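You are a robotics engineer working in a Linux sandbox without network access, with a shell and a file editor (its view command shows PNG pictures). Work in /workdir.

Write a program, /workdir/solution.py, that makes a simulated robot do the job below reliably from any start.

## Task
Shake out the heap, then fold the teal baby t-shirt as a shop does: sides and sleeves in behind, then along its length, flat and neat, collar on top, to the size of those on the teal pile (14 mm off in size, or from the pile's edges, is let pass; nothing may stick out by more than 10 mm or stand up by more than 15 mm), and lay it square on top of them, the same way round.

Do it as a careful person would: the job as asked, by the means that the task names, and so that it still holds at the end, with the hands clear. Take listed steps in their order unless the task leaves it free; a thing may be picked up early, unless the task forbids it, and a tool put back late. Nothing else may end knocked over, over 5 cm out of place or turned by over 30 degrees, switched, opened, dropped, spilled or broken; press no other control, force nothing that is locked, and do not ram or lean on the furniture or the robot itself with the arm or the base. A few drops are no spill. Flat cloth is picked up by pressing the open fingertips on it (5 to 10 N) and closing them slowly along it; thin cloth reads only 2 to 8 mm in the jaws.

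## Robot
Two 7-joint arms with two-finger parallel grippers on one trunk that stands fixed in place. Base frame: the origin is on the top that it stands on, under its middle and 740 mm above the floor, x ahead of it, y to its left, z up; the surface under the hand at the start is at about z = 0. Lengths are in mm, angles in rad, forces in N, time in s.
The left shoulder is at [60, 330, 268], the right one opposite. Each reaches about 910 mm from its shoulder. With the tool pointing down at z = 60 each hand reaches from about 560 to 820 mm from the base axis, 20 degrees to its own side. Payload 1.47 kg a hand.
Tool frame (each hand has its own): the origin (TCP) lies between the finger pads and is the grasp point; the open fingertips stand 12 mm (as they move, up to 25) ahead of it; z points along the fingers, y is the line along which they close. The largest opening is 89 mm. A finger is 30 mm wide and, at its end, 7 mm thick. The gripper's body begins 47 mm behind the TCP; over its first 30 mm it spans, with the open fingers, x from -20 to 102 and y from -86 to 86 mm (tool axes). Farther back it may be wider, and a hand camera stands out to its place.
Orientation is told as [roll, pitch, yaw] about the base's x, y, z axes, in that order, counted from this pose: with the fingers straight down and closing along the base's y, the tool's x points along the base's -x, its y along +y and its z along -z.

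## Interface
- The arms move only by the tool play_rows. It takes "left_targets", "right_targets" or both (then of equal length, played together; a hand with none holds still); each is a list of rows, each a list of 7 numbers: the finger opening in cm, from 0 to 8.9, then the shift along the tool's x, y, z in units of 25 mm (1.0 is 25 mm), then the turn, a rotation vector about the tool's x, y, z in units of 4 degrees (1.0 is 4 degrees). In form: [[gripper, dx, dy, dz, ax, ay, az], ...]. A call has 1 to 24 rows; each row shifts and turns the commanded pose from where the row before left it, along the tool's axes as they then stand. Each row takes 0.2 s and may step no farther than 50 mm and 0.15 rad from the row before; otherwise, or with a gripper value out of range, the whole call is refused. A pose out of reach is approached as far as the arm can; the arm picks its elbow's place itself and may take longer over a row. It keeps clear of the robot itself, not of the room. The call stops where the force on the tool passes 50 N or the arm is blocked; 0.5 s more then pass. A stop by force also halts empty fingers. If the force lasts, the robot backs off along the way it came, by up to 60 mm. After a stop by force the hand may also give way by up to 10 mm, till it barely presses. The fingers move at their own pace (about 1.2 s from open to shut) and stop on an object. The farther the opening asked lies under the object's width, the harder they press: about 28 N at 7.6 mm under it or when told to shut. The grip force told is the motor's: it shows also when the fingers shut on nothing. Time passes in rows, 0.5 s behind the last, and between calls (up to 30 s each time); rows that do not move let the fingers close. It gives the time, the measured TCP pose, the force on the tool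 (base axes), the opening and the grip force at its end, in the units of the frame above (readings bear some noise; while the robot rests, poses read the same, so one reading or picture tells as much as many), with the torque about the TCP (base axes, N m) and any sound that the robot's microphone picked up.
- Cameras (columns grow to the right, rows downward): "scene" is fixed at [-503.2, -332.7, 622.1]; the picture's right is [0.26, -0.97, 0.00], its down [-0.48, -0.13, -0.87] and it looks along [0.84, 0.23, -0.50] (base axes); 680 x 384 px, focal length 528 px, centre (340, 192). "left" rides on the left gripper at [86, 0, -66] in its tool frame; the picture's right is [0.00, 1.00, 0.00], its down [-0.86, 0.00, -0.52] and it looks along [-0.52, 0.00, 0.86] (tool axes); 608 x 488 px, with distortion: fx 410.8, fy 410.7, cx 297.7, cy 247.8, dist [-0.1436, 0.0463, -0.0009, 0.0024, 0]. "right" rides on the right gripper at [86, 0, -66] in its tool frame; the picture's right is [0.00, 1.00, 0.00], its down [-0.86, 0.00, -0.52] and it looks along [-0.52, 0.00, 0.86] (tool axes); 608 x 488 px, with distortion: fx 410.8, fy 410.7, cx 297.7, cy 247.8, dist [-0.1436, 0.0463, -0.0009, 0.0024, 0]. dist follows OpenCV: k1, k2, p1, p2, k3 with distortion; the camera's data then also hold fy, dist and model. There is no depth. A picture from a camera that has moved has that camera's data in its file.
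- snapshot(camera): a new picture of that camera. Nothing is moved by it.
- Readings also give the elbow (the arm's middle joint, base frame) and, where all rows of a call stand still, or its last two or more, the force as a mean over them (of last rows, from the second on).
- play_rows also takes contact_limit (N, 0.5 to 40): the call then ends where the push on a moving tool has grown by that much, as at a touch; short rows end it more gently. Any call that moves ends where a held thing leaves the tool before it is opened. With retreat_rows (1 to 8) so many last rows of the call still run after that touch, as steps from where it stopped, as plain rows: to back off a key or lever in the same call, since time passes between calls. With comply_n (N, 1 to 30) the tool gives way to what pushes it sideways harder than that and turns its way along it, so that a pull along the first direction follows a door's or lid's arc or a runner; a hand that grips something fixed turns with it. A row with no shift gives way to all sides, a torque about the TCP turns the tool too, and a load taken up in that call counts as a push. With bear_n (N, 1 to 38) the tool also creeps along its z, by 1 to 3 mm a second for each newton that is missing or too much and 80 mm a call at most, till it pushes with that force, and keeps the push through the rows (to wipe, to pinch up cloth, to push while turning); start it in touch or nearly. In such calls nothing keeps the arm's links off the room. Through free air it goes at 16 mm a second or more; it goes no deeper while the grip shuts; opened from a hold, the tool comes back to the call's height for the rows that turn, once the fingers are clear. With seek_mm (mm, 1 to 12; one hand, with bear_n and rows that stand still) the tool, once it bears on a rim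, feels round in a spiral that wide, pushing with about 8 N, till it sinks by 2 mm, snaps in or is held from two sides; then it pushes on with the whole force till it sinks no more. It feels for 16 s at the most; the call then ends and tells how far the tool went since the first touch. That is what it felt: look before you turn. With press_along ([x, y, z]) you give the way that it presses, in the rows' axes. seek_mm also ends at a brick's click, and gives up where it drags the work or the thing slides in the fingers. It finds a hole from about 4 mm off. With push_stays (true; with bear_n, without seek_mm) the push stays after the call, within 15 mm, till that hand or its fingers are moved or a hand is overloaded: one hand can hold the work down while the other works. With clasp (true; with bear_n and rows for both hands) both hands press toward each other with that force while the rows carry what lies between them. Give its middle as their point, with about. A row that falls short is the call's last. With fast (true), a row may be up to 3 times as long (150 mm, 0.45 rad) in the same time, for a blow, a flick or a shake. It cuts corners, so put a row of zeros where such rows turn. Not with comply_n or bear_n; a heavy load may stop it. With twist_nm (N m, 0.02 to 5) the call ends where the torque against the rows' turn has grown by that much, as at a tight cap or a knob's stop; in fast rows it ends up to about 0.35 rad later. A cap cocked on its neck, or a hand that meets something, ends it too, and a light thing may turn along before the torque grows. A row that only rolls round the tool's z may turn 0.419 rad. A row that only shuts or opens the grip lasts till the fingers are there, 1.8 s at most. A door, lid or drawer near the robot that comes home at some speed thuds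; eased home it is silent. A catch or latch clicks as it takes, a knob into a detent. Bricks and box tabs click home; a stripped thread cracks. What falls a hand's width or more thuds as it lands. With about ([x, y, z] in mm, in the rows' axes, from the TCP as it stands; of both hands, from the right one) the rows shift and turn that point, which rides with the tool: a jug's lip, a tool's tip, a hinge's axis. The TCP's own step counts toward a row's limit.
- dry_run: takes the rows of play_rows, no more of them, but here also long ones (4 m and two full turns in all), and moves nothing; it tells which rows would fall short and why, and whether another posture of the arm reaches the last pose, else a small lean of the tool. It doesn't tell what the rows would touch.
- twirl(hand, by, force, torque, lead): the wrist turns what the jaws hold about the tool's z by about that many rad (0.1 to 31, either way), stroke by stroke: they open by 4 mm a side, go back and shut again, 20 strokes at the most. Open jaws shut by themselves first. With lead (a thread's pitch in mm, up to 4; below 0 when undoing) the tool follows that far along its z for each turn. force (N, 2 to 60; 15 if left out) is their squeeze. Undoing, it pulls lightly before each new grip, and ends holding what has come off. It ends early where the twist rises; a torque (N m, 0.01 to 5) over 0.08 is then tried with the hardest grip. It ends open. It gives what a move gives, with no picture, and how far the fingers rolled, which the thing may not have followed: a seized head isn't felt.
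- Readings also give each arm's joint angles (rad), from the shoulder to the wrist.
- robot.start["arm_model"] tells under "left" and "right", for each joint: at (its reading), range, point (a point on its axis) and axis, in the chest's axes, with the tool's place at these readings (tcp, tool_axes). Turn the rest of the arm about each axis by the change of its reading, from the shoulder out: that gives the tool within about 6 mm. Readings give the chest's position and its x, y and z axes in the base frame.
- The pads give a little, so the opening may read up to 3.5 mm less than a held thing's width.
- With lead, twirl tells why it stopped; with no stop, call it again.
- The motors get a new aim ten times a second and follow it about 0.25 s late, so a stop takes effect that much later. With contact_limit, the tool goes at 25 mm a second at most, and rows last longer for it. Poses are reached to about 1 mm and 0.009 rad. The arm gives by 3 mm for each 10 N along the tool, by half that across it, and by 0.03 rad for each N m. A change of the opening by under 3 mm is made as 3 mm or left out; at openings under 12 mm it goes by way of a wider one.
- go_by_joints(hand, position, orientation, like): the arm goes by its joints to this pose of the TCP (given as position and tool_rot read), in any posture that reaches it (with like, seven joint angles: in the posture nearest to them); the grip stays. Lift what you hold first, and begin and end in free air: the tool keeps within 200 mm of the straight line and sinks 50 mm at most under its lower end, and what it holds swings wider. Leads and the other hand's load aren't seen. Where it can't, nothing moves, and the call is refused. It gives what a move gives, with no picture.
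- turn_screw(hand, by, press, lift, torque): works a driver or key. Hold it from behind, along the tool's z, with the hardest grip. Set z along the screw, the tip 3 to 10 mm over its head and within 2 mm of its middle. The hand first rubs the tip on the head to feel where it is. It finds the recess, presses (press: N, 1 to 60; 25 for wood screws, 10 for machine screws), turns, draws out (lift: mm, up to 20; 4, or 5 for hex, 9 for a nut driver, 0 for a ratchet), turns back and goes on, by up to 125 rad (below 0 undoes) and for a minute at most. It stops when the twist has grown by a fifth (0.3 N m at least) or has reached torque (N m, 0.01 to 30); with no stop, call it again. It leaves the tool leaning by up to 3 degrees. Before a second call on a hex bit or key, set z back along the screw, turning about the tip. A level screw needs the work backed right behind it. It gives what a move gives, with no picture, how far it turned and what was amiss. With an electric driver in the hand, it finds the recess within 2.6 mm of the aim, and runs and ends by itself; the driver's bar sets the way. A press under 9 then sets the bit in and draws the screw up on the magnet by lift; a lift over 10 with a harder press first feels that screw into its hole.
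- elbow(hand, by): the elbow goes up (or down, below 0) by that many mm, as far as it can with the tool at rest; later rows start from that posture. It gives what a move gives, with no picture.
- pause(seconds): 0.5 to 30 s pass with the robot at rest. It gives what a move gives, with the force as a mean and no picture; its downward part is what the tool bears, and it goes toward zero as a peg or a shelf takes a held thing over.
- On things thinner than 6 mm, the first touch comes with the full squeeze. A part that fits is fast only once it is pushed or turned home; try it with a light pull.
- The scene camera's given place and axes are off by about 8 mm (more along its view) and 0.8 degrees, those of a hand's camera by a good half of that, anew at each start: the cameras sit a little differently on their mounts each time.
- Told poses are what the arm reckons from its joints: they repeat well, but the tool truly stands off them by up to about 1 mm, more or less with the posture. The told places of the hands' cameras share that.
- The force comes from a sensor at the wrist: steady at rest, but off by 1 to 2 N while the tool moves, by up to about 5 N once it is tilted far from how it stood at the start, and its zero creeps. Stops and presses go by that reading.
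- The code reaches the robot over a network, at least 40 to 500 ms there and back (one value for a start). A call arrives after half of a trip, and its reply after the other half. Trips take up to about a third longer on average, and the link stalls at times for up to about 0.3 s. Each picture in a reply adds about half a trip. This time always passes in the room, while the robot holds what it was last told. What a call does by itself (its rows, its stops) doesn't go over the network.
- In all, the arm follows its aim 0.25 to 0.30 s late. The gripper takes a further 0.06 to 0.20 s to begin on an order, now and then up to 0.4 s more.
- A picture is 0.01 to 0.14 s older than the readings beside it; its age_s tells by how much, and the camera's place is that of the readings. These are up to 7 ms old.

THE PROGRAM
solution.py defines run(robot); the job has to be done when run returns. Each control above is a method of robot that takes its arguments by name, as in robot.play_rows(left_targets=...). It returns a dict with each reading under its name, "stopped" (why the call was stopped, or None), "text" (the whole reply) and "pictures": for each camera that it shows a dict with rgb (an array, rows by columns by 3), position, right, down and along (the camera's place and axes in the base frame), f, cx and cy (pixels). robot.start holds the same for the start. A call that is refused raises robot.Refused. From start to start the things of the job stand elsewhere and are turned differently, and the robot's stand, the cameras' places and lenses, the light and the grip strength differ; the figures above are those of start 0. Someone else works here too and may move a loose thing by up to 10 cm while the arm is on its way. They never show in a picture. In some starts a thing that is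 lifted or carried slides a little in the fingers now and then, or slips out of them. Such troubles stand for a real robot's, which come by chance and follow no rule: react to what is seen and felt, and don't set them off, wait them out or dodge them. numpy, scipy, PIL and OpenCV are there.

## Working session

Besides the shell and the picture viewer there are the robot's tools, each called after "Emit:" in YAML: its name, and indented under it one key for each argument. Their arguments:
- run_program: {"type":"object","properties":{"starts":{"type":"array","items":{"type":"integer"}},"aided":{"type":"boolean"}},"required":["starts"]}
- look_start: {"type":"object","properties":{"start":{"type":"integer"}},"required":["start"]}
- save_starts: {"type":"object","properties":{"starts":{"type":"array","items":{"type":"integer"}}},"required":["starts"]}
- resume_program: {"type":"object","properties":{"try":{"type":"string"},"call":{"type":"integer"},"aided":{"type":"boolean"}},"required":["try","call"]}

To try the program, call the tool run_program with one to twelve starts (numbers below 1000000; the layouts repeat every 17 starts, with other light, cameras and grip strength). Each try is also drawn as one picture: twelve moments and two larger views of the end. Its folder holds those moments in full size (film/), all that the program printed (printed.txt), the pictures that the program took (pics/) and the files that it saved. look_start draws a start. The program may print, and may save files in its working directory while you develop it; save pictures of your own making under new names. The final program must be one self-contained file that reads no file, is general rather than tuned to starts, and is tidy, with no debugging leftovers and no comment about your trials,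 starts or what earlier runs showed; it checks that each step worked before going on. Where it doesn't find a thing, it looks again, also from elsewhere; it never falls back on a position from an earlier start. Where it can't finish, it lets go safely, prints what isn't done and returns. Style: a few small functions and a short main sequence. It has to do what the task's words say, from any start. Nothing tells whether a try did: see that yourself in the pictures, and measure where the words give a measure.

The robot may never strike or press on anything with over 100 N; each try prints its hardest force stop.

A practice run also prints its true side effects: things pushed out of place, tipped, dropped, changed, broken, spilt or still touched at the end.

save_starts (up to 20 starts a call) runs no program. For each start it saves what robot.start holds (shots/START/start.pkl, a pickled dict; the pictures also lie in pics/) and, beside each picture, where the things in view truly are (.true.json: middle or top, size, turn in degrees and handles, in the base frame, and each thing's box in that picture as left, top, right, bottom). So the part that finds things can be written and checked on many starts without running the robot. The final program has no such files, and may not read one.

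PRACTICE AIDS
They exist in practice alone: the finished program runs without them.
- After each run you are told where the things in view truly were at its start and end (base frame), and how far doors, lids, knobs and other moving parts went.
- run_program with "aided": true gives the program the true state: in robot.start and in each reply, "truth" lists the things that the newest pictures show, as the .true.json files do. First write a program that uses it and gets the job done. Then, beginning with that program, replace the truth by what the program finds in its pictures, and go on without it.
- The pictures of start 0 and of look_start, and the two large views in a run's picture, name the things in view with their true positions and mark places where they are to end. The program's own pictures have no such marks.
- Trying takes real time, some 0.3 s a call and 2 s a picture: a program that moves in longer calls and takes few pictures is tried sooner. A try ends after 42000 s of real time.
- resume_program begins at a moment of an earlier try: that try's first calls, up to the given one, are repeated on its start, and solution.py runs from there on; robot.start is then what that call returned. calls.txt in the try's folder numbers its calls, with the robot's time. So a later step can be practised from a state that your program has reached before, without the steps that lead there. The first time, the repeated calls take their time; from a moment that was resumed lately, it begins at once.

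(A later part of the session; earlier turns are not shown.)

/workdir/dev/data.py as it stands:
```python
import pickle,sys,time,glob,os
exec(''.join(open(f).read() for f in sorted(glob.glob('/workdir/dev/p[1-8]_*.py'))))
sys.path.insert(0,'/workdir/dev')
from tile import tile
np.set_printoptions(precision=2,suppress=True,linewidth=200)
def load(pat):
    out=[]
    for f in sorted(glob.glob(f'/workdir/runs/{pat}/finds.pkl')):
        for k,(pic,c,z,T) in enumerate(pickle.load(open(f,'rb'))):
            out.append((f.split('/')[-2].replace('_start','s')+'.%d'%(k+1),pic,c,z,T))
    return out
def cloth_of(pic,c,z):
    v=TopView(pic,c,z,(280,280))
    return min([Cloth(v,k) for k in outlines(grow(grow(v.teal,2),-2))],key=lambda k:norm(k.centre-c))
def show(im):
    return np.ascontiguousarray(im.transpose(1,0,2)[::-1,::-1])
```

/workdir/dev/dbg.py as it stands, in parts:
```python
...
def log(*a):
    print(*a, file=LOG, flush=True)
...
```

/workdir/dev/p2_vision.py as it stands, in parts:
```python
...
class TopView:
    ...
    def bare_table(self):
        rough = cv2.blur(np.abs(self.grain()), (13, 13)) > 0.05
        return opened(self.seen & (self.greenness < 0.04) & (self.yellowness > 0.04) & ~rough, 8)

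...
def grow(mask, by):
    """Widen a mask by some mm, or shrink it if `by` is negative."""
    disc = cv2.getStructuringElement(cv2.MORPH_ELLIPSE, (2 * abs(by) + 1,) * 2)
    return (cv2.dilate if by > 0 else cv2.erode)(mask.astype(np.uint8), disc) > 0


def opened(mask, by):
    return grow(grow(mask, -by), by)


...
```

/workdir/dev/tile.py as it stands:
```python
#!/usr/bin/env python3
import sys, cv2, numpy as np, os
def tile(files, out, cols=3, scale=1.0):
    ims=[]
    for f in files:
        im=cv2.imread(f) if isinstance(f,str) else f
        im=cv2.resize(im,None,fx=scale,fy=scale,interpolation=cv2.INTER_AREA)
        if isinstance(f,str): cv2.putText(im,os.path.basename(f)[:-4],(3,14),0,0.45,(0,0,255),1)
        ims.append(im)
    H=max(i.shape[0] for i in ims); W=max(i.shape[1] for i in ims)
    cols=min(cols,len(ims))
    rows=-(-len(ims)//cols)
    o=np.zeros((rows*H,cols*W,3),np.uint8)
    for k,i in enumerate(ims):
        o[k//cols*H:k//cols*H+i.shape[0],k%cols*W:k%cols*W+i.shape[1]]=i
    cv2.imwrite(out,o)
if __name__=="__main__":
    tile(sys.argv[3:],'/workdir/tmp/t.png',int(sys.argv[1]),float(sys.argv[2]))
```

```bash
cd /workdir; cat > dev/seq.sh <<'E'
#!/bin/bash
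cd /workdir/runs; for d in $(ls -d $1_start* | sort -t t -k3 -n); do echo "== $d"; grep -E "^(WAY|sleeves|find|FLAT|strip|packet|staged|ON PILE|RELIEF)|SETBACK" $d/log.txt | cut -c1-130 | awk '/^find/{printf "[%s %s%s %s", $2, ($0~/ up /?"up":"dn"), ($0~/hem None/?"":"H"), $NF; next} /^sleeves/{printf " %s%s%s]", $2,$3,$4; next} /^WAY/{printf "%s ", $2; next} /^strip/{print "] strip", $2,$3; next} {print " " $0}'; echo; done
E
chmod +x dev/seq.sh; dev/seq.sh 028; grep -h SLOW runs/028_start0/log.txt | cut -c1-900
```

```text
== 028_start0
[1 up 125.7[2 up 121.4[3 up 105.7 [79.81.]]tip [4 dn 79.9 [91.87.]]tips [5 upH 56.6 [203.177.]]hem-flip [6 dnH 7.8 [166.205.]]tip [7 dn 80.9 [83.89.]]tips [8 dnH 75.4 [176.231.]]hem-flip [9 dnH 8.9 [201.178.]] FLAT
[10 dn 22.8[11 dn 50.9] strip [348. 171.]
[12 up 120.2 packet [175. 176.]
[13 up 117.0 staged [248. -40.] 0 [175. 173.]
[14 up 114.9 ON PILE [8. 1.] 6 0.67
[15 up 116.2 ON PILE [-2.  2.] 2 0.76
 RELIEF [15. 22. 38. 48.] [ 44. -60.]
 RELIEF [14. 21. 32. 39.] [-39. -60.]
 RELIEF [14. 22. 30. 34.] [ 48. -66.]

== 028_start1
[1 up 126.6[2 up 123.0[3 up 106.7 [79.81.]]tip [4 dn 85.8 [93.85.]]tips [5 dnH 48.8 [197.208.]]hem-flip [6 dnH 7.3 [178.211.]]hem [7 dn 5.5 [181.176.]]tip [8 dn 68.0 [90.88.]]tips [9 up 69.3 [230.136.]]tips [10 dnH 56.7 [207.196.]]hem-flip [11 upH 8.0 [186.186.]]tip 
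== 028_start3
[1 up 125.5[2 up 123.1[3 up 107.1 [80.80.]]tip [4 dn 80.8 [82.85.]]tips [5 dnH 51.5 [206.189.]]hem-flip [6 dnH 7.4 [211.209.]] FLAT
[7 dnH 23.9   SETBACK the left hand fell short by 40 mm | time_s: 217.5 left_position: [171.4, 185.3, 63.7] left_tool_rot: [-0.001, -0.138, -3

== 028_start4
[1 up 126.2[2 up 122.7[3 up 107.3 [81.80.]]tip [4 dn 83.3 [73.90.]]tips [5 dnH 50.4 [216.188.]]hem-flip [6 dnH 9.3 [209.209.]] FLAT

== 028_start5
[1 up 125.9[2 up 122.2[3 up 107.1 [81.80.]]tip [4 dn 78.8 [71.88.]]tips [5 dnH 55.1 [217.182.]]hem-flip [6 dnH 9.1 [209.207.]] FLAT
[7 dnH 26.0[8 dn 48.5] strip [327. 165.]
[9 up 123.3 packet [168. 184.]
[10 up 124.6 staged [251. -40.] 0 [170. 184.]
[11 up 114.8 ON PILE [-3. -8.] -3 0.87
[12 up 120.2 ON PILE [-1.  3.] 1 0.88
 RELIEF [14. 20. 27. 48.] [-69. -67.]
 RELIEF [14. 20. 26. 62.] [-69. -68.]
 RELIEF [14. 20. 26. 60.] [-68. -69.]

== 028_start6
[1 up 125.2[2 up 121.4[3 up 106.6 [81.79.]]tip [4 dn 81.1 [64.84.]]tips [5 dnH 49.3 [202.198.]]hem-flip [6 dnH 9.0 [187.209.]] FLAT

== 028_start7
[1 up 126.6[2 up 122.1[3 up 107.7 [80.79.]]tip [4 dn 81.1 [77.67.]]tips [5 dnH 55.3 [208.189.]]hem-flip [6 dnH 7.9 [159.206.]]hem-flip [7 upH 7.9 [175.203.]]hem-flip [8 dnH 7.4 [173.180.]] FLAT
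[9 dnH 20.9[10 dn 48.6] strip [343. 171.]

== 028_start8
[1 up 127.1[2 up 123.0[3 up 105.7 [79.80.]]tip [4 dn 80.8 [94.93.]]tips [5 up 49.6 [198.202.]]tips [6 dn 70.9 [178.240.]]tips [7 dn 59.8 [222.195.]]tip [8 dn 70.6 [98.102.]]tips [9 dn 68.6 [131.123.]]tips [10 dnH 64.2 [203.194.]]hem-flip [11 upH 5.5 [213.182.]]hem-flip 
== 028_start9
[1 up 126.9[2 up 122.3[3 up 106.6 [81.80.]]tip [4 dn 80.9 [91.87.]]tips [5 upH 46.5 [197.199.]]hem-flip [6 dnH 7.3 [178.208.]]hem [7 dnH 5.8 [166.192.]]tip [8 dn 76.4 [110.101.]]tips [9 dnH 71.8 [209.202.]]hem-flip [10 dnH 6.7 [205.183.]] FLAT
[11 dnH 19.8[12 dn 48.2] strip [346. 163.]
[13 dn 124.9
== 028_start12
[1 up 125.9[2 up 122.9[3 up 107.1 [79.81.]]tip [4 dn 79.5 [88.86.]]tips [5 up 51.3 [206.185.]]tips [6 dn 77.3 [241.138.]]tips [7 dn 61.0 [219.191.]]tip [8 dn 93.1 [133.188.]]tips [9 up 67.5 [180.224.]]tips [10 dnH 60.5 [219.197.]]hem-flip [11 upH 7.1 [208.208.]]tip 
== 028_start14
[1 up 125.9[2 up 122.0[3 up 106.7 [80.81.]]tip [4 dn 82.7 [99.92.]]tips [5 dnH 52.3 [200.203.]]hem-flip [6 dnH 8.0 [198.210.]] FLAT
[7 dnH 24.2[8 dn 52.1] strip [343. 157.]
[9 up 122.9 packet [167. 169.]
[10 up 124.1 staged [247. -39.] 1 [168. 170.]
[11 up 120.6 ON PILE [-4. -5.] -5 0.9
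[12 up 119.9 ON PILE [0. 4.] 0 0.82
 RELIEF [14. 22. 32. 50.] [-66. -44.]
 RELIEF [15. 22. 32. 36.] [-13.  58.]
 RELIEF [15. 21. 27. 32.] [ 48. -56.]

== 028_start16
[1 up 128.3[2 up 124.0[3 up 106.0 [80.80.]]tip [4 dn 81.0 [75.77.]]tips [5 dnH 52.1 [208.181.]]hem-flip [6 dnH 8.5 [164.208.]]hem-flip [7 upH 7.7 [178.134.]]hem-flip [8 dnH 8.1 [166.206.]]hem-flip [9 upH 8.9 [211.203.]]hem-flip [10 dnH 6.7 [167.205.]] FLAT
[11 dnH 22.5[12 dn 45.1] strip [344. 168.]
[13 up 123.1 packet [167. 175.]
[14 up 122.4 staged [250. -39.] 0 [167. 176.]
[15 up 117.3 ON PILE [ 4. -2.] 0 0.82
 RELIEF [14. 20. 32. 36.] [-73.   4.]
 RELIEF [14. 21. 33. 38.] [ 43. -68.]
 RELIEF [14. 20. 30. 34.] [-19.  54.]

  SLOW right_wrist_torque: [-0.03, 0.14, -0.02] right_gripper_width: 88.8 right_finger_force: 0.0 right_joint angles: [0.382, -1.777, -0.707, 2.492, -0.883, 1.88, -0.113] right_elbow: [-200.9, -471.0, 246.9] left joints allow a turn about the tool's z of: [4.189, -3.142] right joints allow a turn about the tool's z of: [5.411, -3.142] chest position: [0.1, 0.2, 268.0] chest axes: [[1.0, -0.0002, 0.0], [0.0002, 1.0, 0.0], [0.0, 0.0, 1.0]]
  SLOW  right_wrist_torque: [0.05, 0.04, 0.01] right_gripper_width: 4.4 right_finger_force: 28.7 right_joint angles: [0.595, -0.272, 0.044, 3.046, 0.045, 0.367, -1.159] right_elbow: [35.0, -343.9, 563.9] left joints allow a turn about the tool's z of: [0.0, -3.316] right joints allow a turn about the tool's z of: [3.491, -2.793] chest position: [0.1, 0.2, 268.0] chest axes: [[1.0, 0.0, 0.0001], [0.0, 1.0, 0.0], [-0.0001, 0.0, 1.0]]
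```

```bash
cd /workdir
python3 - <<'E'
import sys,glob,cv2
sys.path.insert(0,'dev'); from tile import tile
L=[(0,5),(0,6),(1,6),(1,7),(3,6),(4,6),(5,6),(6,6),(7,6),(7,8),(9,6),(9,7),(14,6),(16,6),(16,8),(16,10)]
ims=[]
for s,k in L:
    f=glob.glob(f'runs/028_start{s}/o{k:02d}*.png')[0]
    im=cv2.imread(f)[50:470,25:495].copy(); cv2.putText(im,f's{s} {k}',(3,20),0,0.6,(0,0,255),2); ims.append(im)
tile(ims,'/workdir/tmp/t.png',4,0.9)
E
```

```text
(no output)
```

View /workdir/tmp/t.png

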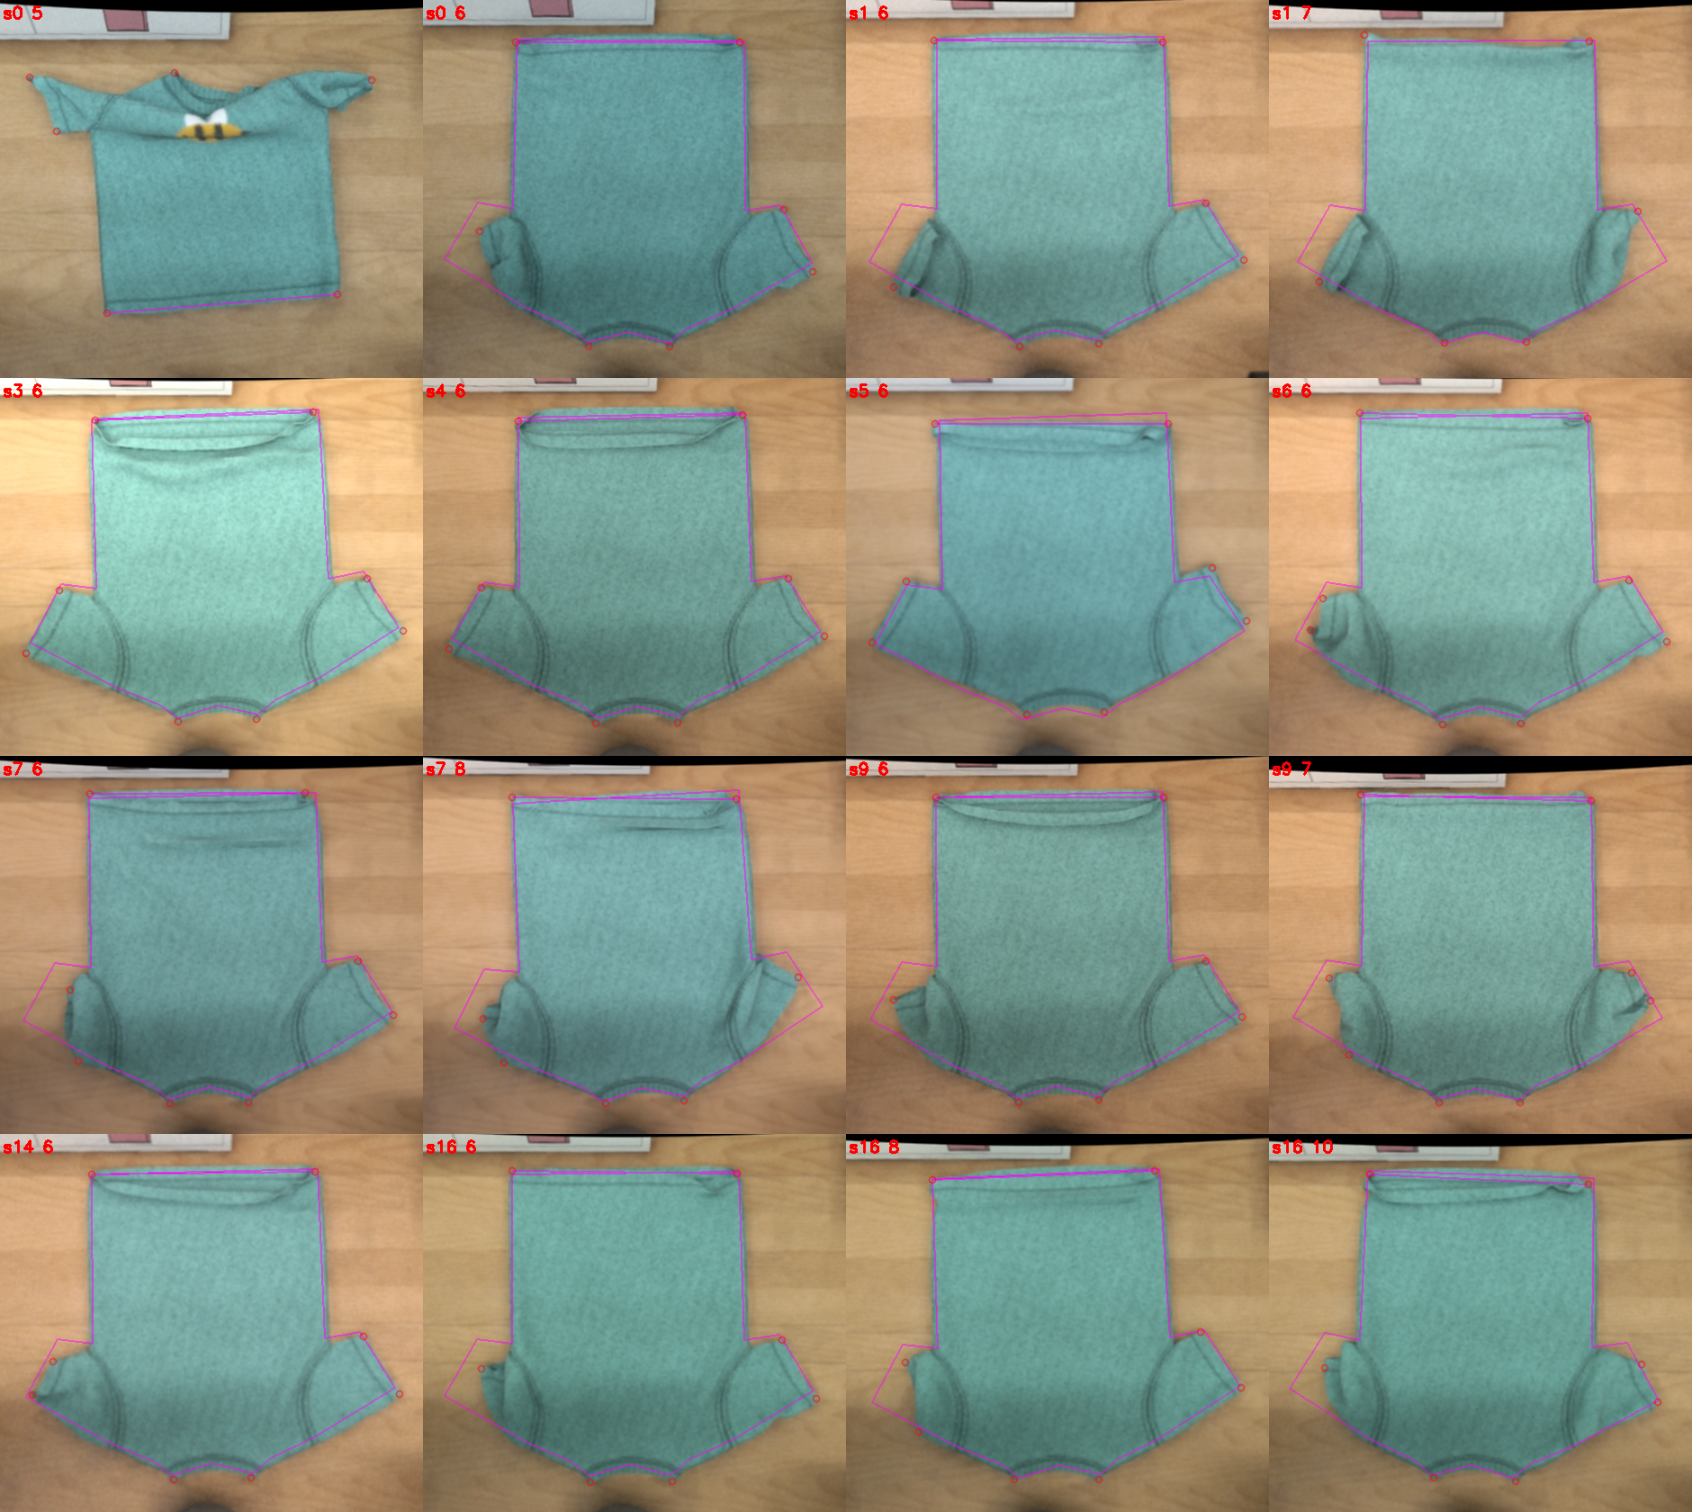

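```bash
cd /workdir; python3 - <<'E'
import sys,glob,cv2,numpy as np
sys.path.insert(0,'dev'); from tile import tile
R={0:[10,11,12,15,18,19],5:[7,8,9,12,15,16],14:[7,8,9,12,15,16],16:[11,12,13,15,18,19],9:[10,11,12,13,0,0]}
ims=[]
for s,ks in R.items():
  for j,k in enumerate(ks):
    f=glob.glob(f'runs/028_start{s}/o{k:02d}*.png')
    im=cv2.imread(f[0]) if f else np.zeros((520,520,3),np.uint8)
    if im.shape[0]==520 and not (f and f[0].endswith('_h.png')): im=im[60:460,60:460] if j<2 or s==9 else im[130:390,130:390]
    im=cv2.resize(im,(400,400)); cv2.putText(im,f's{s} {k}',(3,20),0,0.7,(0,0,255),2); ims.append(im)
tile(ims,'/workdir/tmp/t.png',6,0.75)
E
```

```text
(no output)
```

View /workdir/tmp/t.png

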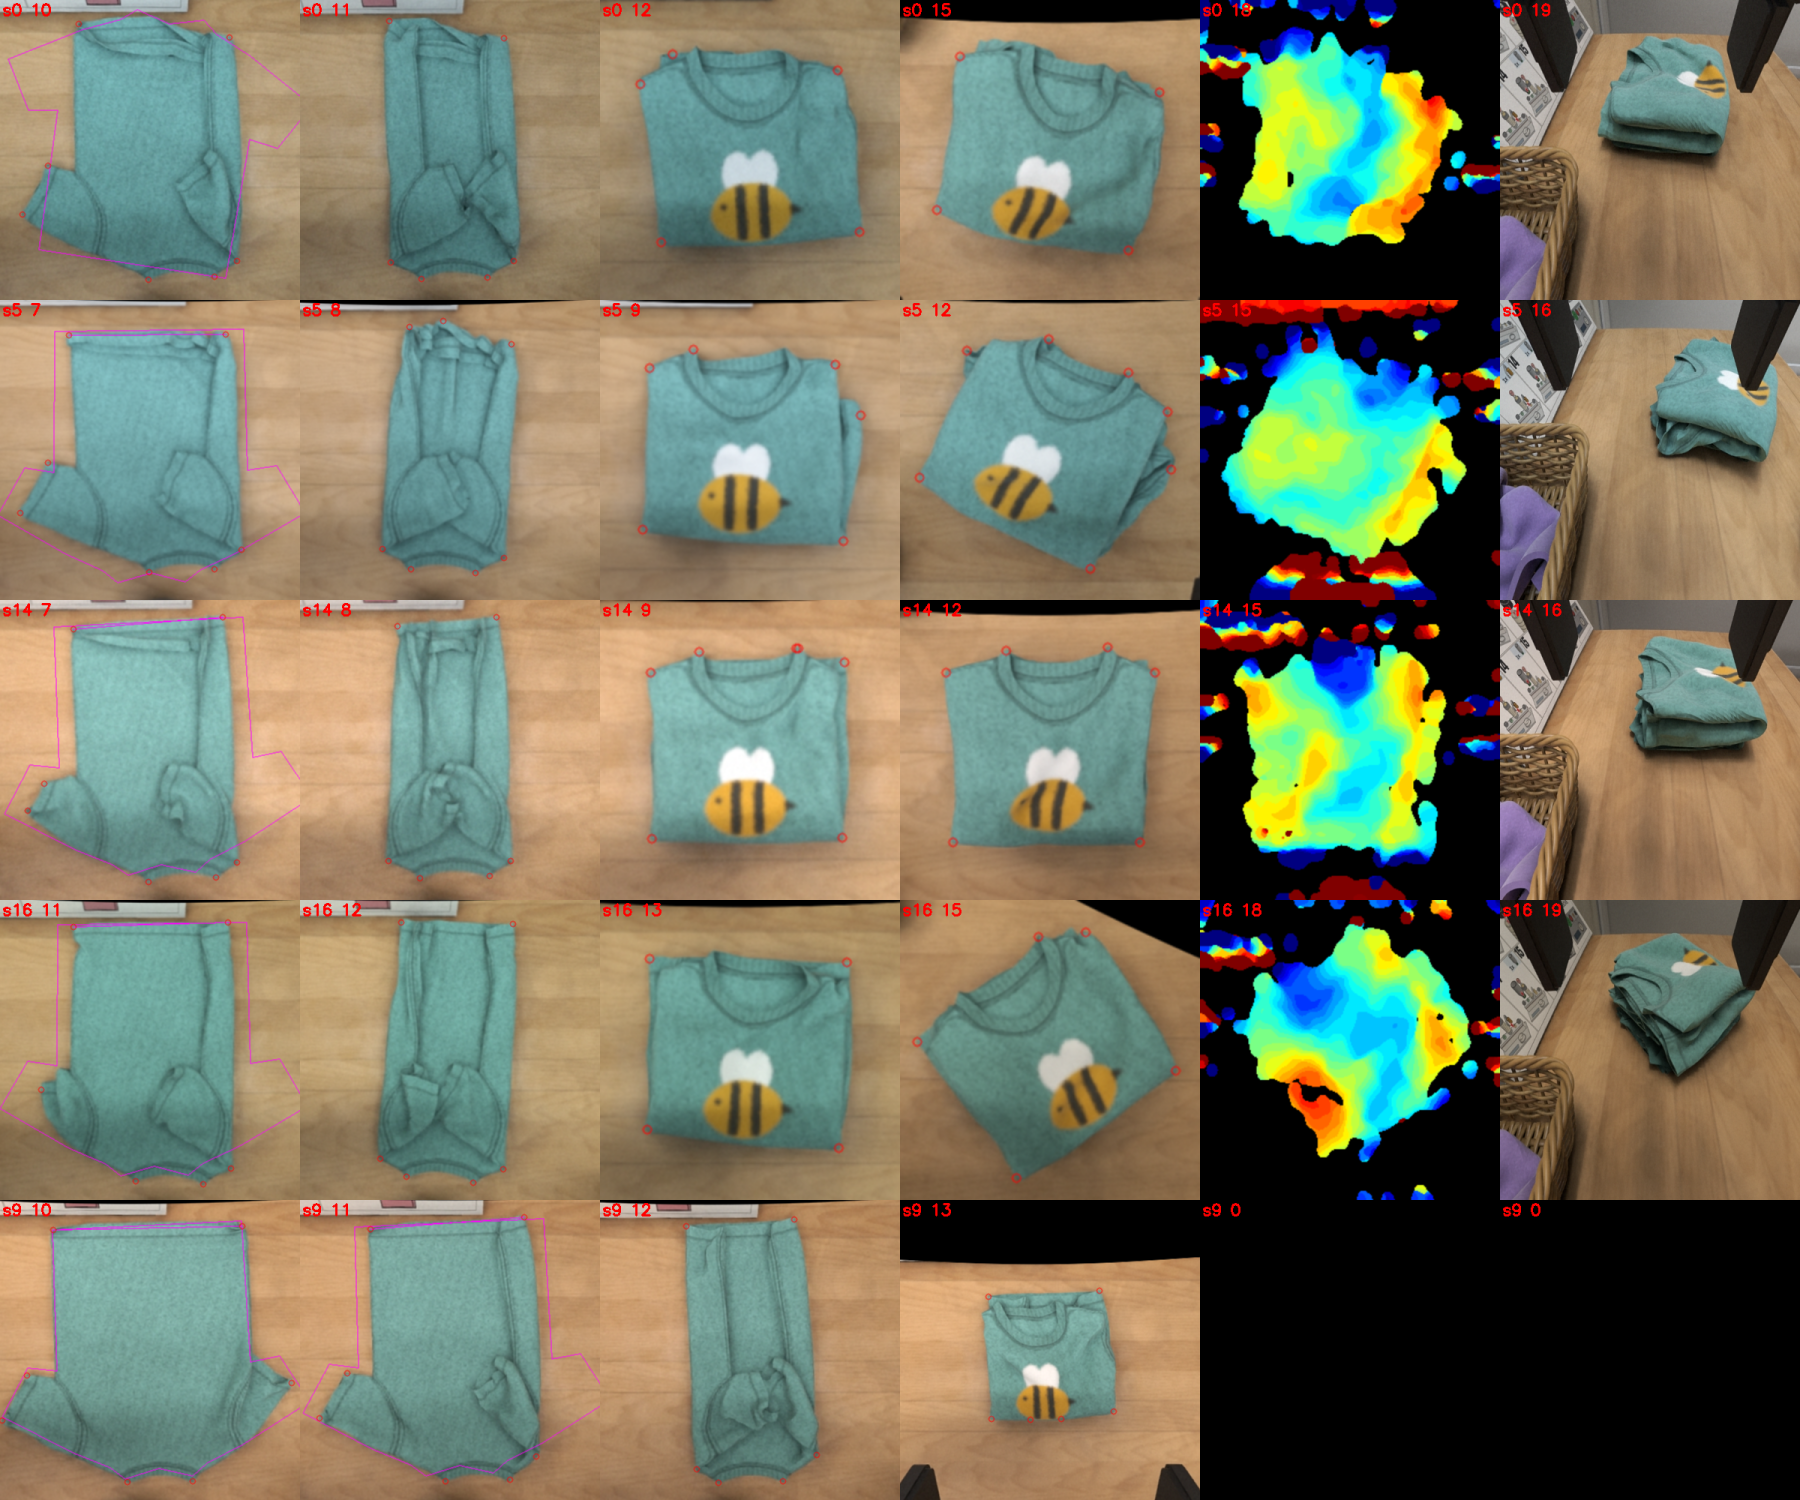

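```bash
cd /workdir; for s in 0 5 14 16; do echo "== $s"; awk '/^staged/{f=1} f' runs/028_start$s/log.txt | grep -E "piles|ON PILE|RELIEF|truth" | sed -E 's/truth .* top/top/' | uniq | cut -c1-150; grep -E "^pile " runs/028_start$s/log.txt;  grep -m1 "piles" runs/028_start$s/log.txt; done; awk '/^staged/{f=1} f' runs/028_start14/log.txt | grep "  mv" | head -16 | cut -c1-200
```

```text
== 0
   top 88.0 corners [[162, -632, 59], [288, -664, 73], [357, -513, 19], [205, -471, 46]]
   piles [([243, -591, 30], -11), ([253, -579, 10], -11)]
ON PILE [8. 1.] 6 0.67
   top 89.0 corners [[160, -635, 58], [288, -656, 76], [348, -507, 20], [192, -473, 40]]
   piles [([242, -591, 30], -11), ([253, -579, 10], -11)]
ON PILE [-2.  2.] 2 0.76
   top 89.0 corners [[160, -635, 58], [288, -656, 76], [348, -507, 20], [192, -473, 40]]
RELIEF [15. 22. 38. 48.] [ 44. -60.]
   top 78.0 corners [[160, -636, 58], [288, -663, 66], [348, -507, 20], [192, -473, 40]]
RELIEF [14. 21. 32. 39.] [-39. -60.]
   top 75.0 corners [[158, -634, 55], [286, -665, 63], [348, -507, 20], [192, -473, 40]]
   piles [([243, -591, 30], -11), ([253, -579, 10], -11)]
   top 75.0 corners [[158, -634, 55], [286, -665, 63], [348, -507, 20], [192, -473, 40]]
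RELIEF [14. 22. 30. 34.] [ 48. -66.]
   top 75.0 corners [[158, -634, 55], [286, -665, 63], [348, -507, 20], [192, -473, 40]]
   piles [([243, -591, 30], -11), ([253, -579, 10], -11)]
pile [ 245. -574.] -9 [178. 164.] 38.5
   piles [([245, -573, 30], -9), ([253, -578, 10], -11)]
== 5
   top 76.0 corners [[71, -596, 46], [207, -649, 60], [266, -461, 18], [133, -437, 51]]
   piles [([172, -561, 30], -24), ([185, -551, 10], -29)]
ON PILE [-3. -8.] -3 0.87
   top 74.0 corners [[72, -581, 48], [208, -642, 64], [269, -462, 14], [146, -430, 40]]
ON PILE [-1.  3.] 1 0.88
   top 74.0 corners [[72, -581, 48], [208, -642, 64], [269, -462, 14], [146, -430, 40]]
RELIEF [14. 20. 27. 48.] [-69. -67.]
   top 70.0 corners [[70, -579, 44], [205, -643, 64], [271, -465, 14], [146, -430, 38]]
RELIEF [14. 20. 26. 62.] [-69. -68.]
   top 69.0 corners [[70, -579, 43], [205, -643, 63], [271, -465, 14], [146, -429, 38]]
RELIEF [14. 20. 26. 60.] [-68. -69.]
   top 69.0 corners [[70, -579, 43], [205, -643, 63], [271, -465, 14], [146, -429, 38]]
   piles [([172, -561, 30], -24), ([185, -551, 10], -29)]
pile [ 178. -544.] -28 [178. 164.] 38.5
   piles [([179, -545, 30], -28), ([187, -547, 10], -30)]
== 14
   top 75.0 corners [[124, -490, 52], [136, -653, 53], [288, -647, 50], [273, -474, 26]]
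   piles [([212, -573, 30], -1), ([220, -564, 10], -4)]
ON PILE [-4. -5.] -5 0.9
   top 74.0 corners [[134, -479, 48], [131, -638, 56], [286, -646, 50], [282, -479, 22]]
ON PILE [0. 4.] 0 0.82
   top 74.0 corners [[134, -479, 48], [131, -638, 56], [286, -646, 50], [282, -479, 22]]
RELIEF [14. 22. 32. 50.] [-66. -44.]
   top 74.0 corners [[133, -480, 58], [132, -643, 52], [286, -647, 50], [282, -479, 22]]
RELIEF [15. 22. 32. 36.] [-13.  58.]
   top 73.0 corners [[135, -474, 44], [132, -639, 52], [286, -642, 51], [282, -476, 18]]
RELIEF [15. 21. 27. 32.] [ 48. -56.]
   top 73.0 corners [[135, -474, 44], [132, -639, 52], [286, -642, 51], [282, -476, 18]]
pile [ 211. -565.] -2 [177. 163.] 40.0
   piles [([212, -564, 30], -2), ([220, -564, 10], -4)]
== 16
   top 78.0 corners [[124, -558, 56], [216, -692, 50], [343, -602, 47], [243, -458, 18]]
   piles [([244, -594, 30], 39), ([235, -575, 10], 34)]
   top 78.0 corners [[124, -558, 56], [216, -692, 50], [343, -602, 47], [243, -458, 18]]
ON PILE [ 4. -2.] 0 0.82
   top 78.0 corners [[124, -558, 56], [216, -692, 50], [343, -602, 47], [243, -458, 18]]
RELIEF [14. 20. 32. 36.] [-73.   4.]
   top 79.0 corners [[124, -559, 56], [216, -693, 50], [342, -602, 47], [244, -459, 16]]
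RELIEF [14. 21. 33. 38.] [ 43. -68.]
   top 75.0 corners [[125, -561, 55], [218, -695, 50], [344, -605, 48], [246, -463, 15]]
   piles [([245, -595, 30], 39), ([235, -575, 10], 34)]
   top 75.0 corners [[125, -561, 55], [218, -695, 50], [344, -605, 48], [246, -463, 15]]
RELIEF [14. 20. 30. 34.] [-19.  54.]
   top 75.0 corners [[125, -561, 55], [218, -695, 50], [344, -605, 48], [246, -463, 15]]
   piles [([245, -595, 30], 39), ([235, -575, 10], 34)]
pile [ 229. -581.] 36 [177. 164.] 38.5
   piles [([233, -581, 30], 37), ([235, -574, 10], 34)]
  mv t=252.5 real=1712 l cmd[260, 460, 340, 180, 0, 89] got[260, 460, 339] yaw-180 w88.8 F[-1, 0, 0] r cmd[248, -112, 131, 181, 0, 44] got[246, -113, 131] yaw-179 w44.1 F[0, 0, 0] 
  mv t=259.6 real=1745 r cmd[247, -92, 26, 181, 0, 0] got[248, -91, 32] yaw-179 w6.9 F[-1, -3, 16] 
  mv t=268.0 real=1873 r cmd[209, -632, 80, 178, 0, 0] got[208, -634, 82] yaw178 w6.3 F[0, 0, 0] 
  mv t=269.6 real=1892 r cmd[208, -662, 170, 178, 0, 45] got[207, -664, 171] yaw178 w44.4 F[0, 0, 0] 
  mv t=270.7 real=1894 l cmd[260, 460, 430, 180, 0, 89] got[260, 459, 430] yaw180 w88.8 F[0, 0, 0] r cmd[208, -662, 280, 178, 0, 45] got[208, -663, 282] yaw178 w44.4 F[0, 0, 0] 
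  mv t=272.8 real=1895 l cmd[260, 460, 430, 180, 0, 89] got[260, 459, 430] yaw180 w88.8 F[0, 0, 0] r cmd[153, -565, 280, 180, 20, 89] got[153, -566, 281] yaw-180 w88.8 F[-1, 0, 1] 
  mv t=276.2 real=1898 l cmd[260, 460, 340, 180, 0, 89] got[259, 459, 339] yaw180 w88.8 F[0, 0, 0] r cmd[153, -565, 239, 180, 20, 89] got[152, -566, 240] yaw-180 w88.8 F[-1, 0, 1] 
  mv t=279.8 real=1902 l cmd[260, 460, 430, 180, 0, 89] got[259, 459, 430] yaw180 w88.8 F[0, 0, 0] r cmd[153, -565, 280, 180, 20, 89] got[153, -566, 281] yaw-180 w88.8 F[0, 0, 1] 
  mv t=282.5 real=1904 l cmd[260, 460, 430, 180, 0, 89] got[259, 459, 430] yaw180 w88.8 F[0, 0, 0] r cmd[207, -575, 280, 93, 0, 89] got[207, -576, 281] yaw93 w88.8 F[0, 0, 0] 
  mv t=285.7 real=1906 l cmd[260, 460, 340, 180, 0, 89] got[259, 459, 340] yaw180 w88.8 F[0, 0, 0] r cmd[207, -575, 144, 93, 0, 89] got[205, -577, 146] yaw93 w88.8 F[0, 0, 0] 
  mv t=288.4 real=1908 r cmd[207, -575, 94, 93, 0, 89] got[206, -576, 96] yaw93 w88.8 F[0, 0, 0] 
  mv t=291.3 real=1930 r cmd[207, -575, 50, 93, 0, 89] got[206, -578, 59] yaw93 w88.8 F[0, 1, 4] stopped in row 11 (right hand): the force on the tool changed by as much as was asked; the commanded po
  mv t=293.2 real=1965 r cmd[214, -568, 59, 85, 0, 89] got[214, -567, 59] yaw85 w88.8 F[-1, -2, 3] 
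  mv t=294.2 real=1977 r cmd[214, -568, 149, 85, 0, 89] got[213, -566, 147] yaw85 w88.8 F[0, 0, -1] 
  mv t=295.3 real=1979 l cmd[260, 460, 430, 180, 0, 89] got[259, 459, 429] yaw180 w88.8 F[0, 0, 0] r cmd[214, -568, 280, 85, 0, 89] got[213, -567, 279] yaw85 w88.8 F[0, 0, 0] 
  mv t=298.2 real=1981 l cmd[260, 460, 430, 180, 0, 89] got[259, 459, 430] yaw180 w88.8 F[0, 0, 0] r cmd[153, -565, 280, 180, 20, 89] got[151, -564, 279] yaw-180 w88.8 F[0, 0, 0] 
```

```bash
cd /workdir; python3 - <<'E'
import json,glob
f=sorted(glob.glob('shots/14/pics/*.true.json'))
for g in f[:2]:
    t=json.load(open(g)); t=t['things'] if isinstance(t,dict) else t
    for x in t:
        if 'shirt' in x['name']: print(x)
E
grep -E "SETBACK|assign least" runs/028_start3/log.txt | tail -4 | cut -c1-1000; grep "assign least" runs/028_start{4,6,7}/log.txt | cut -c1-150
```

```text
{'name': 'teal baby t-shirt', 'centre': [133.0, -106.0, 32.0], 'corners': [[53.0, -35.0, 13.0], [51.0, -167.0, 14.0], [209.0, -166.0, 6.0], [217.0, -61.0, 8.0]], 'top_z': 108.0, 'own_corners': [[86.0, -142.0, 2.0], [119.0, -129.0, 2.0], [216.0, -157.0, 5.0], [98.0, -33.0, 6.0]], 'lies_open': 0.23, 'neck': [217.0, -61.0, 8.0]}
{'name': 'folded baby t-shirt', 'centre': [212.0, -564.0, 30.0], 'size': [163.0, 178.0, 20.0], 'yaw': -92.0, 'tilt': 0, 'foot_top_z': [20.0, 40.0]}
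{'name': 'folded baby t-shirt', 'centre': [220.0, -564.0, 10.0], 'size': [163.0, 178.0, 20.0], 'yaw': -94.0, 'tilt': 0, 'foot_top_z': [-2.0, 22.0]}
{'name': 'teal baby t-shirt', 'centre': [133.0, -106.0, 32.0], 'corners': [[53.0, -35.0, 13.0], [51.0, -167.0, 14.0], [209.0, -166.0, 6.0], [217.0, -61.0, 8.0]], 'top_z': 108.0, 'own_corners': [[86.0, -142.0, 2.0], [119.0, -129.0, 2.0], [216.0, -157.0, 5.0], [98.0, -33.0, 6.0]], 'lies_open': 0.23, 'neck': [217.0, -61.0, 8.0]}
{'name': 'folded baby t-shirt', 'centre': [212.0, -564.0, 30.0], 'size': [163.0, 178.0, 20.0], 'yaw': -92.0, 'tilt': 0, 'foot_top_z': [20.0, 40.0]}
{'name': 'folded baby t-shirt', 'centre': [220.0, -564.0, 10.0], 'size': [163.0, 178.0, 20.0], 'yaw': -94.0, 'tilt': 0, 'foot_top_z': [-2.0, 22.0]}
  assign least 13 {'left': [146.0, 97.0, 26.0, 259.0], 'right': [163.0, -137.0, 26.0, 109.0]}
  assign least -3 {'right': [189.0, -207.0, 27.0, 182.0], 'left': [404.0, -121.0, 26.0, 182.0]}
  assign least -4 {'left': [172.0, 185.0, 27.0, 182.0], 'right': [381.0, 120.0, 26.0, 362.0]}
  SETBACK the left hand fell short by 40 mm | time_s: 217.5 left_position: [171.4, 185.3, 63.7] left_tool_rot: [-0.001, -0.138, -3.112] left_ft_force: [0.4, 0.8, 0.2] left_wrist_torque: [-0.13, 0.04, 0.01] left_gripper_width: 28.0 left_finger_force: 0.1 left_joint angles: [-2.07, 0.759, 2.742, 3.143, -0.234, 0.827, 0.988] left_elbow: [-1.8, 486.0, 514.4] left hand out of reach, approached as far as the arm can: row 7 (row 7: the arm would meet the robot's body; short by 10.0 mm and 0.0 rad) right_position: [382.5, 120.2, 53.5] right_tool_rot: [0.004, 0.0, 0.028] right_ft_force: [-0.1, 0.0, 0.0] right_wrist_torque: [0.01, -0.02, -0.01] right_gripper_width: 28.3 right_finger_force: 0.1 right_joint angles: [0.632, 0.534, 0.347, 1.885, -0.251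, 0.763, -2.053] right_elbow: [204.0, -202.1, 495.1] left joints allow a turn about the tool's z of: [0.0, -2.269] right joints allow a turn about the tool's z of: [5.934, -1.396] chest position: [0 [-2.07, 0.759, 2.742, 3.143, -0.234, 0.827, 0.988] [0
runs/028_start4/log.txt:  assign least 76 {'left': [201.0, -149.0, 25.0, 121.0]}
runs/028_start4/log.txt:  assign least 10 {'left': [200.0, 179.0, 26.0, 98.0], 'right': [251.0, -188.0, 26.0, 278.0]}
runs/028_start4/log.txt:  assign least 13 {'left': [141.0, 90.0, 26.0, 260.0], 'right': [162.0, -141.0, 26.0, 110.0]}
runs/028_start4/log.txt:  assign least -10 None
runs/028_start6/log.txt:  assign least 77 {'left': [203.0, -149.0, 25.0, 125.0]}
runs/028_start6/log.txt:  assign least 10 {'left': [217.0, 174.0, 26.0, 96.0], 'right': [255.0, -192.0, 26.0, 276.0]}
runs/028_start6/log.txt:  assign least 12 {'left': [142.0, 120.0, 26.0, 255.0], 'right': [142.0, -116.0, 26.0, 105.0]}
runs/028_start6/log.txt:  assign least -10 None
runs/028_start7/log.txt:  assign least 76 {'left': [201.0, -151.0, 25.0, 124.0]}
runs/028_start7/log.txt:  assign least 13 {'left': [195.0, 172.0, 26.0, 99.0], 'right': [252.0, -190.0, 26.0, 279.0]}
runs/028_start7/log.txt:  assign least 9 {'left': [147.0, 96.0, 26.0, 259.0], 'right': [163.0, -135.0, 26.0, 109.0]}
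runs/028_start7/log.txt:  assign least -8 {'right': [405.0, -109.0, 26.0, 104.0], 'left': [410.0, 112.0, 26.0, 254.0]}
runs/028_start7/log.txt:  assign least 8 {'left': [76.0, 111.0, 26.0, 258.0], 'right': [86.0, -107.0, 26.0, 108.0]}
runs/028_start7/log.txt:  assign least 15 {'right': [212.0, -182.0, 26.0, 363.0], 'left': [399.0, -126.0, 26.0, 3.0]}
runs/028_start7/log.txt:  assign least -0 {'right': [165.0, 142.0, 26.0, 183.0], 'left': [390.0, 115.0, 26.0, 3.0]}
runs/028_start7/log.txt:  assign least -16 None
```

```bash
cd /workdir; for s in 3 4 5 9 14 0 1 6 7 16; do echo "s$s"; awk '/WAY hem/{n++} n==1 && /  mv/{print} /^find/ && n==1{exit}' runs/028_start$s/log.txt | grep -E "cmd\[[^]]*, 0\]" | sed -E 's/real=[0-9]+ //; s/cmd\[[^]]*\] //g; s/yaw-?[0-9]+ //g' | cut -c1-110 | sed -n '1p;2p;$p'; done
```

```text
s3
  mv t=161.0 l got[147, 95, 27] w2.8 F[0, 1, 5] r got[163, -135, 27] w3.6 F[1, 0, 5] 
  mv t=164.5 l got[255, 112, 422] w2.8 F[0, 0, 0] r got[255, -113, 422] w3.6 F[0, 0, 0] 
  mv t=169.7 l got[400, 113, 31] w2.8 F[0, 0, 1] r got[400, -113, 32] w3.1 F[-1, 0, 2] 
s4
  mv t=146.9 l got[142, 89, 27] w3.2 F[1, 0, 6] r got[163, -139, 27] w3.2 F[0, 0, 6] 
  mv t=150.4 l got[255, 113, 422] w3.2 F[1, 0, 0] r got[254, -113, 422] w3.2 F[0, 0, 0] 
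  mv t=157.0 l got[398, 113, 31] w3.2 F[0, 0, 1] r got[398, -113, 31] w3.8 F[0, 0, 2] 
s5
  mv t=171.1 l got[146, 91, 27] w3.2 F[1, 0, 5] r got[169, -135, 27] w3.2 F[1, 0, 5] 
  mv t=174.6 l got[256, 113, 422] w2.9 F[0, -1, 0] r got[254, -114, 422] w3.2 F[0, 1, 0] 
  mv t=178.5 l got[399, 114, 32] w2.9 F[-1, -1, 1] r got[400, -113, 32] w3.2 F[0, 1, 0] 
s9
  mv t=153.4 l got[145, 117, 27] w4.4 F[0, 1, 9] r got[147, -116, 27] w3.1 F[1, 1, 5] 
  mv t=157.2 l got[256, 113, 422] w4.4 F[0, 0, 0] r got[254, -113, 422] w3.1 F[0, 0, 0] 
  mv t=161.2 l got[400, 114, 31] w4.4 F[0, 1, 1] r got[398, -113, 32] w3.6 F[0, 0, 1] 
s14
  mv t=150.0 l got[136, 117, 26] w3.6 F[0, 0, 3] r got[142, -113, 27] w3.3 F[-1, 2, 5] 
  mv t=153.4 l got[254, 113, 423] w3.6 F[0, 0, 0] r got[254, -112, 422] w3.3 F[0, 1, 0] 
  mv t=160.7 l got[397, 113, 32] w3.6 F[0, 0, 1] r got[397, -113, 32] w3.6 F[0, 0, 2] 
s0
  mv t=162.5 l got[151, 90, 27] w2.8 F[0, -1, 6] r got[170, -136, 27] w3.9 F[0, 0, 5] 
  mv t=166.8 l got[257, 112, 422] w2.8 F[0, 0, 0] r got[256, -113, 422] w3.7 F[0, 0, -1] 
  mv t=174.6 l got[400, 112, 31] w2.8 F[-1, 0, 1] r got[400, -112, 32] w3.7 F[0, 0, 0] 
s1
  mv t=165.9 l got[144, 119, 27] w4.0 F[1, -1, 4] r got[142, -114, 27] w3.2 F[1, 0, 5] 
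  mv t=170.3 l got[256, 113, 422] w4.0 F[0, 0, 0] r got[257, -112, 423] w3.2 F[1, 0, 0] 
  mv t=175.0 l got[400, 114, 32] w4.0 F[0, 0, 0] r got[399, -113, 31] w3.2 F[1, 0, 2] 
s6
  mv t=163.6 l got[143, 118, 27] w4.4 F[0, 0, 3] r got[143, -115, 27] w3.2 F[1, 0, 4] 
  mv t=167.8 l got[256, 112, 423] w4.4 F[0, 0, 0] r got[256, -113, 422] w3.2 F[0, 0, 0] 
  mv t=174.8 l got[400, 112, 31] w4.4 F[0, 0, 1] r got[399, -113, 32] w3.2 F[0, 0, 1] 
s7
  mv t=150.2 l got[148, 96, 27] w3.1 F[0, 0, 5] r got[164, -134, 27] w3.1 F[1, 0, 4] 
  mv t=154.4 l got[254, 113, 423] w3.1 F[0, 0, 0] r got[255, -113, 422] w3.1 F[0, 0, 0] 
  mv t=158.2 l got[398, 114, 32] w3.1 F[0, 0, 1] r got[399, -113, 31] w3.1 F[0, 0, 2] 
s16
  mv t=174.1 l got[149, 94, 27] w4.8 F[0, 0, 2] r got[166, -136, 27] w3.9 F[1, 1, 4] 
  mv t=177.7 l got[256, 113, 423] w4.8 F[0, 0, -1] r got[256, -113, 421] w3.7 F[0, 0, 0] 
  mv t=185.0 l got[400, 113, 31] w4.8 F[-1, 0, 0] r got[400, -113, 31] w3.9 F[0, 0, 1] 
```

```bash
cd /workdir; ls runs/028_start3/film runs/028_start3 | head -40; python3 - <<'E'
import cv2,glob
f=sorted(glob.glob('/workdir/runs/028_start3/film/*'))
print(cv2.imread(f[0]).shape)
E
```

```text
runs/028_start3:
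calls.txt
cell.pkl
film
film.png
finds.pkl
log.txt
o01_t39.png
o02_t68.png
o03_t82.png
o04_t106.png
o05_t146.png
o06_t180.png
o07_t205.png
pics
printed.txt
solution.py

runs/028_start3/film:
00_0s.png
01_19s.png
02_36s.png
03_53s.png
04_66s.png
05_82s.png
06_92s.png
07_111s.png
08_136s.png
09_170s.png
10_190s.png
11_218s.png
(400, 640, 3)
```

```bash
cd /workdir/dev; cat > t_yel.py <<'E'
exec(open('/workdir/dev/data.py').read())
for f in sorted(glob.glob('/workdir/runs/028*/finds.pkl'))+sorted(glob.glob('/workdir/runs/022_start1[01]/finds.pkl')):
    D=pickle.load(open(f,'rb')); pic,c,z,T=D[1]
    cl=cloth_of(pic,c,z); v=cl.view
    wood=v.bare_table()
    y=v.yellowness
    inner=grow(cl.mask,-6)&~v.teal
    bee=inner&(y>0.1); wings=opened(inner&(y<0.04)&(v.light>np.median(v.light[cl.mask])),3)
    print(f.split('/')[-2],'wood',np.percentile(y[wood],[1,50,99.5]),'bee',np.percentile(y[bee],[20,50,90]),'wings',np.percentile(y[wings],[10,90]),'teal',np.percentile(y[v.teal],[50]),'light wood/teal/wing',np.median(v.light[wood]).round(),np.median(v.light[v.teal]).round(),np.median(v.light[wings]).round())
E
python3 t_yel.py
```

```text
028_start0 wood [0.1  0.13 0.15] bee [0.14 0.22 0.29] wings [-0.01  0.01] teal [-0.05] light wood/teal/wing 121.0 126.0 219.0
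028_start1 wood [0.1  0.12 0.15] bee [0.14 0.22 0.29] wings [-0.01  0.01] teal [-0.05] light wood/teal/wing 122.0 134.0 223.0
028_start12 wood [0.08 0.11 0.13] bee [0.14 0.22 0.28] wings [-0.01  0.  ] teal [-0.06] light wood/teal/wing 157.0 170.0 254.0
028_start14 wood [0.11 0.14 0.16] bee [0.15 0.23 0.29] wings [0.   0.01] teal [-0.04] light wood/teal/wing 139.0 144.0 249.0
028_start16 wood [0.13 0.15 0.17] bee [0.16 0.24 0.31] wings [0.02 0.02] teal [-0.02] light wood/teal/wing 109.0 117.0 202.0
028_start3 wood [0.12 0.15 0.17] bee [0.15 0.24 0.3 ] wings [0.01 0.02] teal [-0.03] light wood/teal/wing 139.0 141.0 238.0
028_start4 wood [0.08 0.1  0.12] bee [0.15 0.22 0.28] wings [-0.03 -0.01] teal [-0.07] light wood/teal/wing 120.0 128.0 226.0
028_start5 wood [0.09 0.12 0.14] bee [0.14 0.22 0.28] wings [-0.02  0.  ] teal [-0.06] light wood/teal/wing 123.0 129.0 225.0
028_start6 wood [0.09 0.12 0.14] bee [0.14 0.22 0.28] wings [-0.02 -0.  ] teal [-0.06] light wood/teal/wing 134.0 136.0 233.0
028_start7 wood [0.09 0.12 0.14] bee [0.14 0.22 0.29] wings [-0.01  0.01] teal [-0.05] light wood/teal/wing 126.0 125.0 216.0
028_start8 wood [0.08 0.11 0.13] bee [0.14 0.22 0.28] wings [-0.03 -0.01] teal [-0.07] light wood/teal/wing 126.0 127.0 215.0
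028_start9 wood [0.11 0.14 0.16] bee [0.15 0.23 0.3 ] wings [0.   0.01] teal [-0.04] light wood/teal/wing 109.0 114.0 201.0
022_start10 wood [0.1  0.13 0.15] bee [0.14 0.23 0.29] wings [-0.    0.01] teal [-0.04] light wood/teal/wing 125.0 129.0 223.0
022_start11 wood [0.1  0.13 0.15] bee [0.14 0.22 0.29] wings [-0.01  0.01] teal [-0.05] light wood/teal/wing 122.0 119.0 211.0
```

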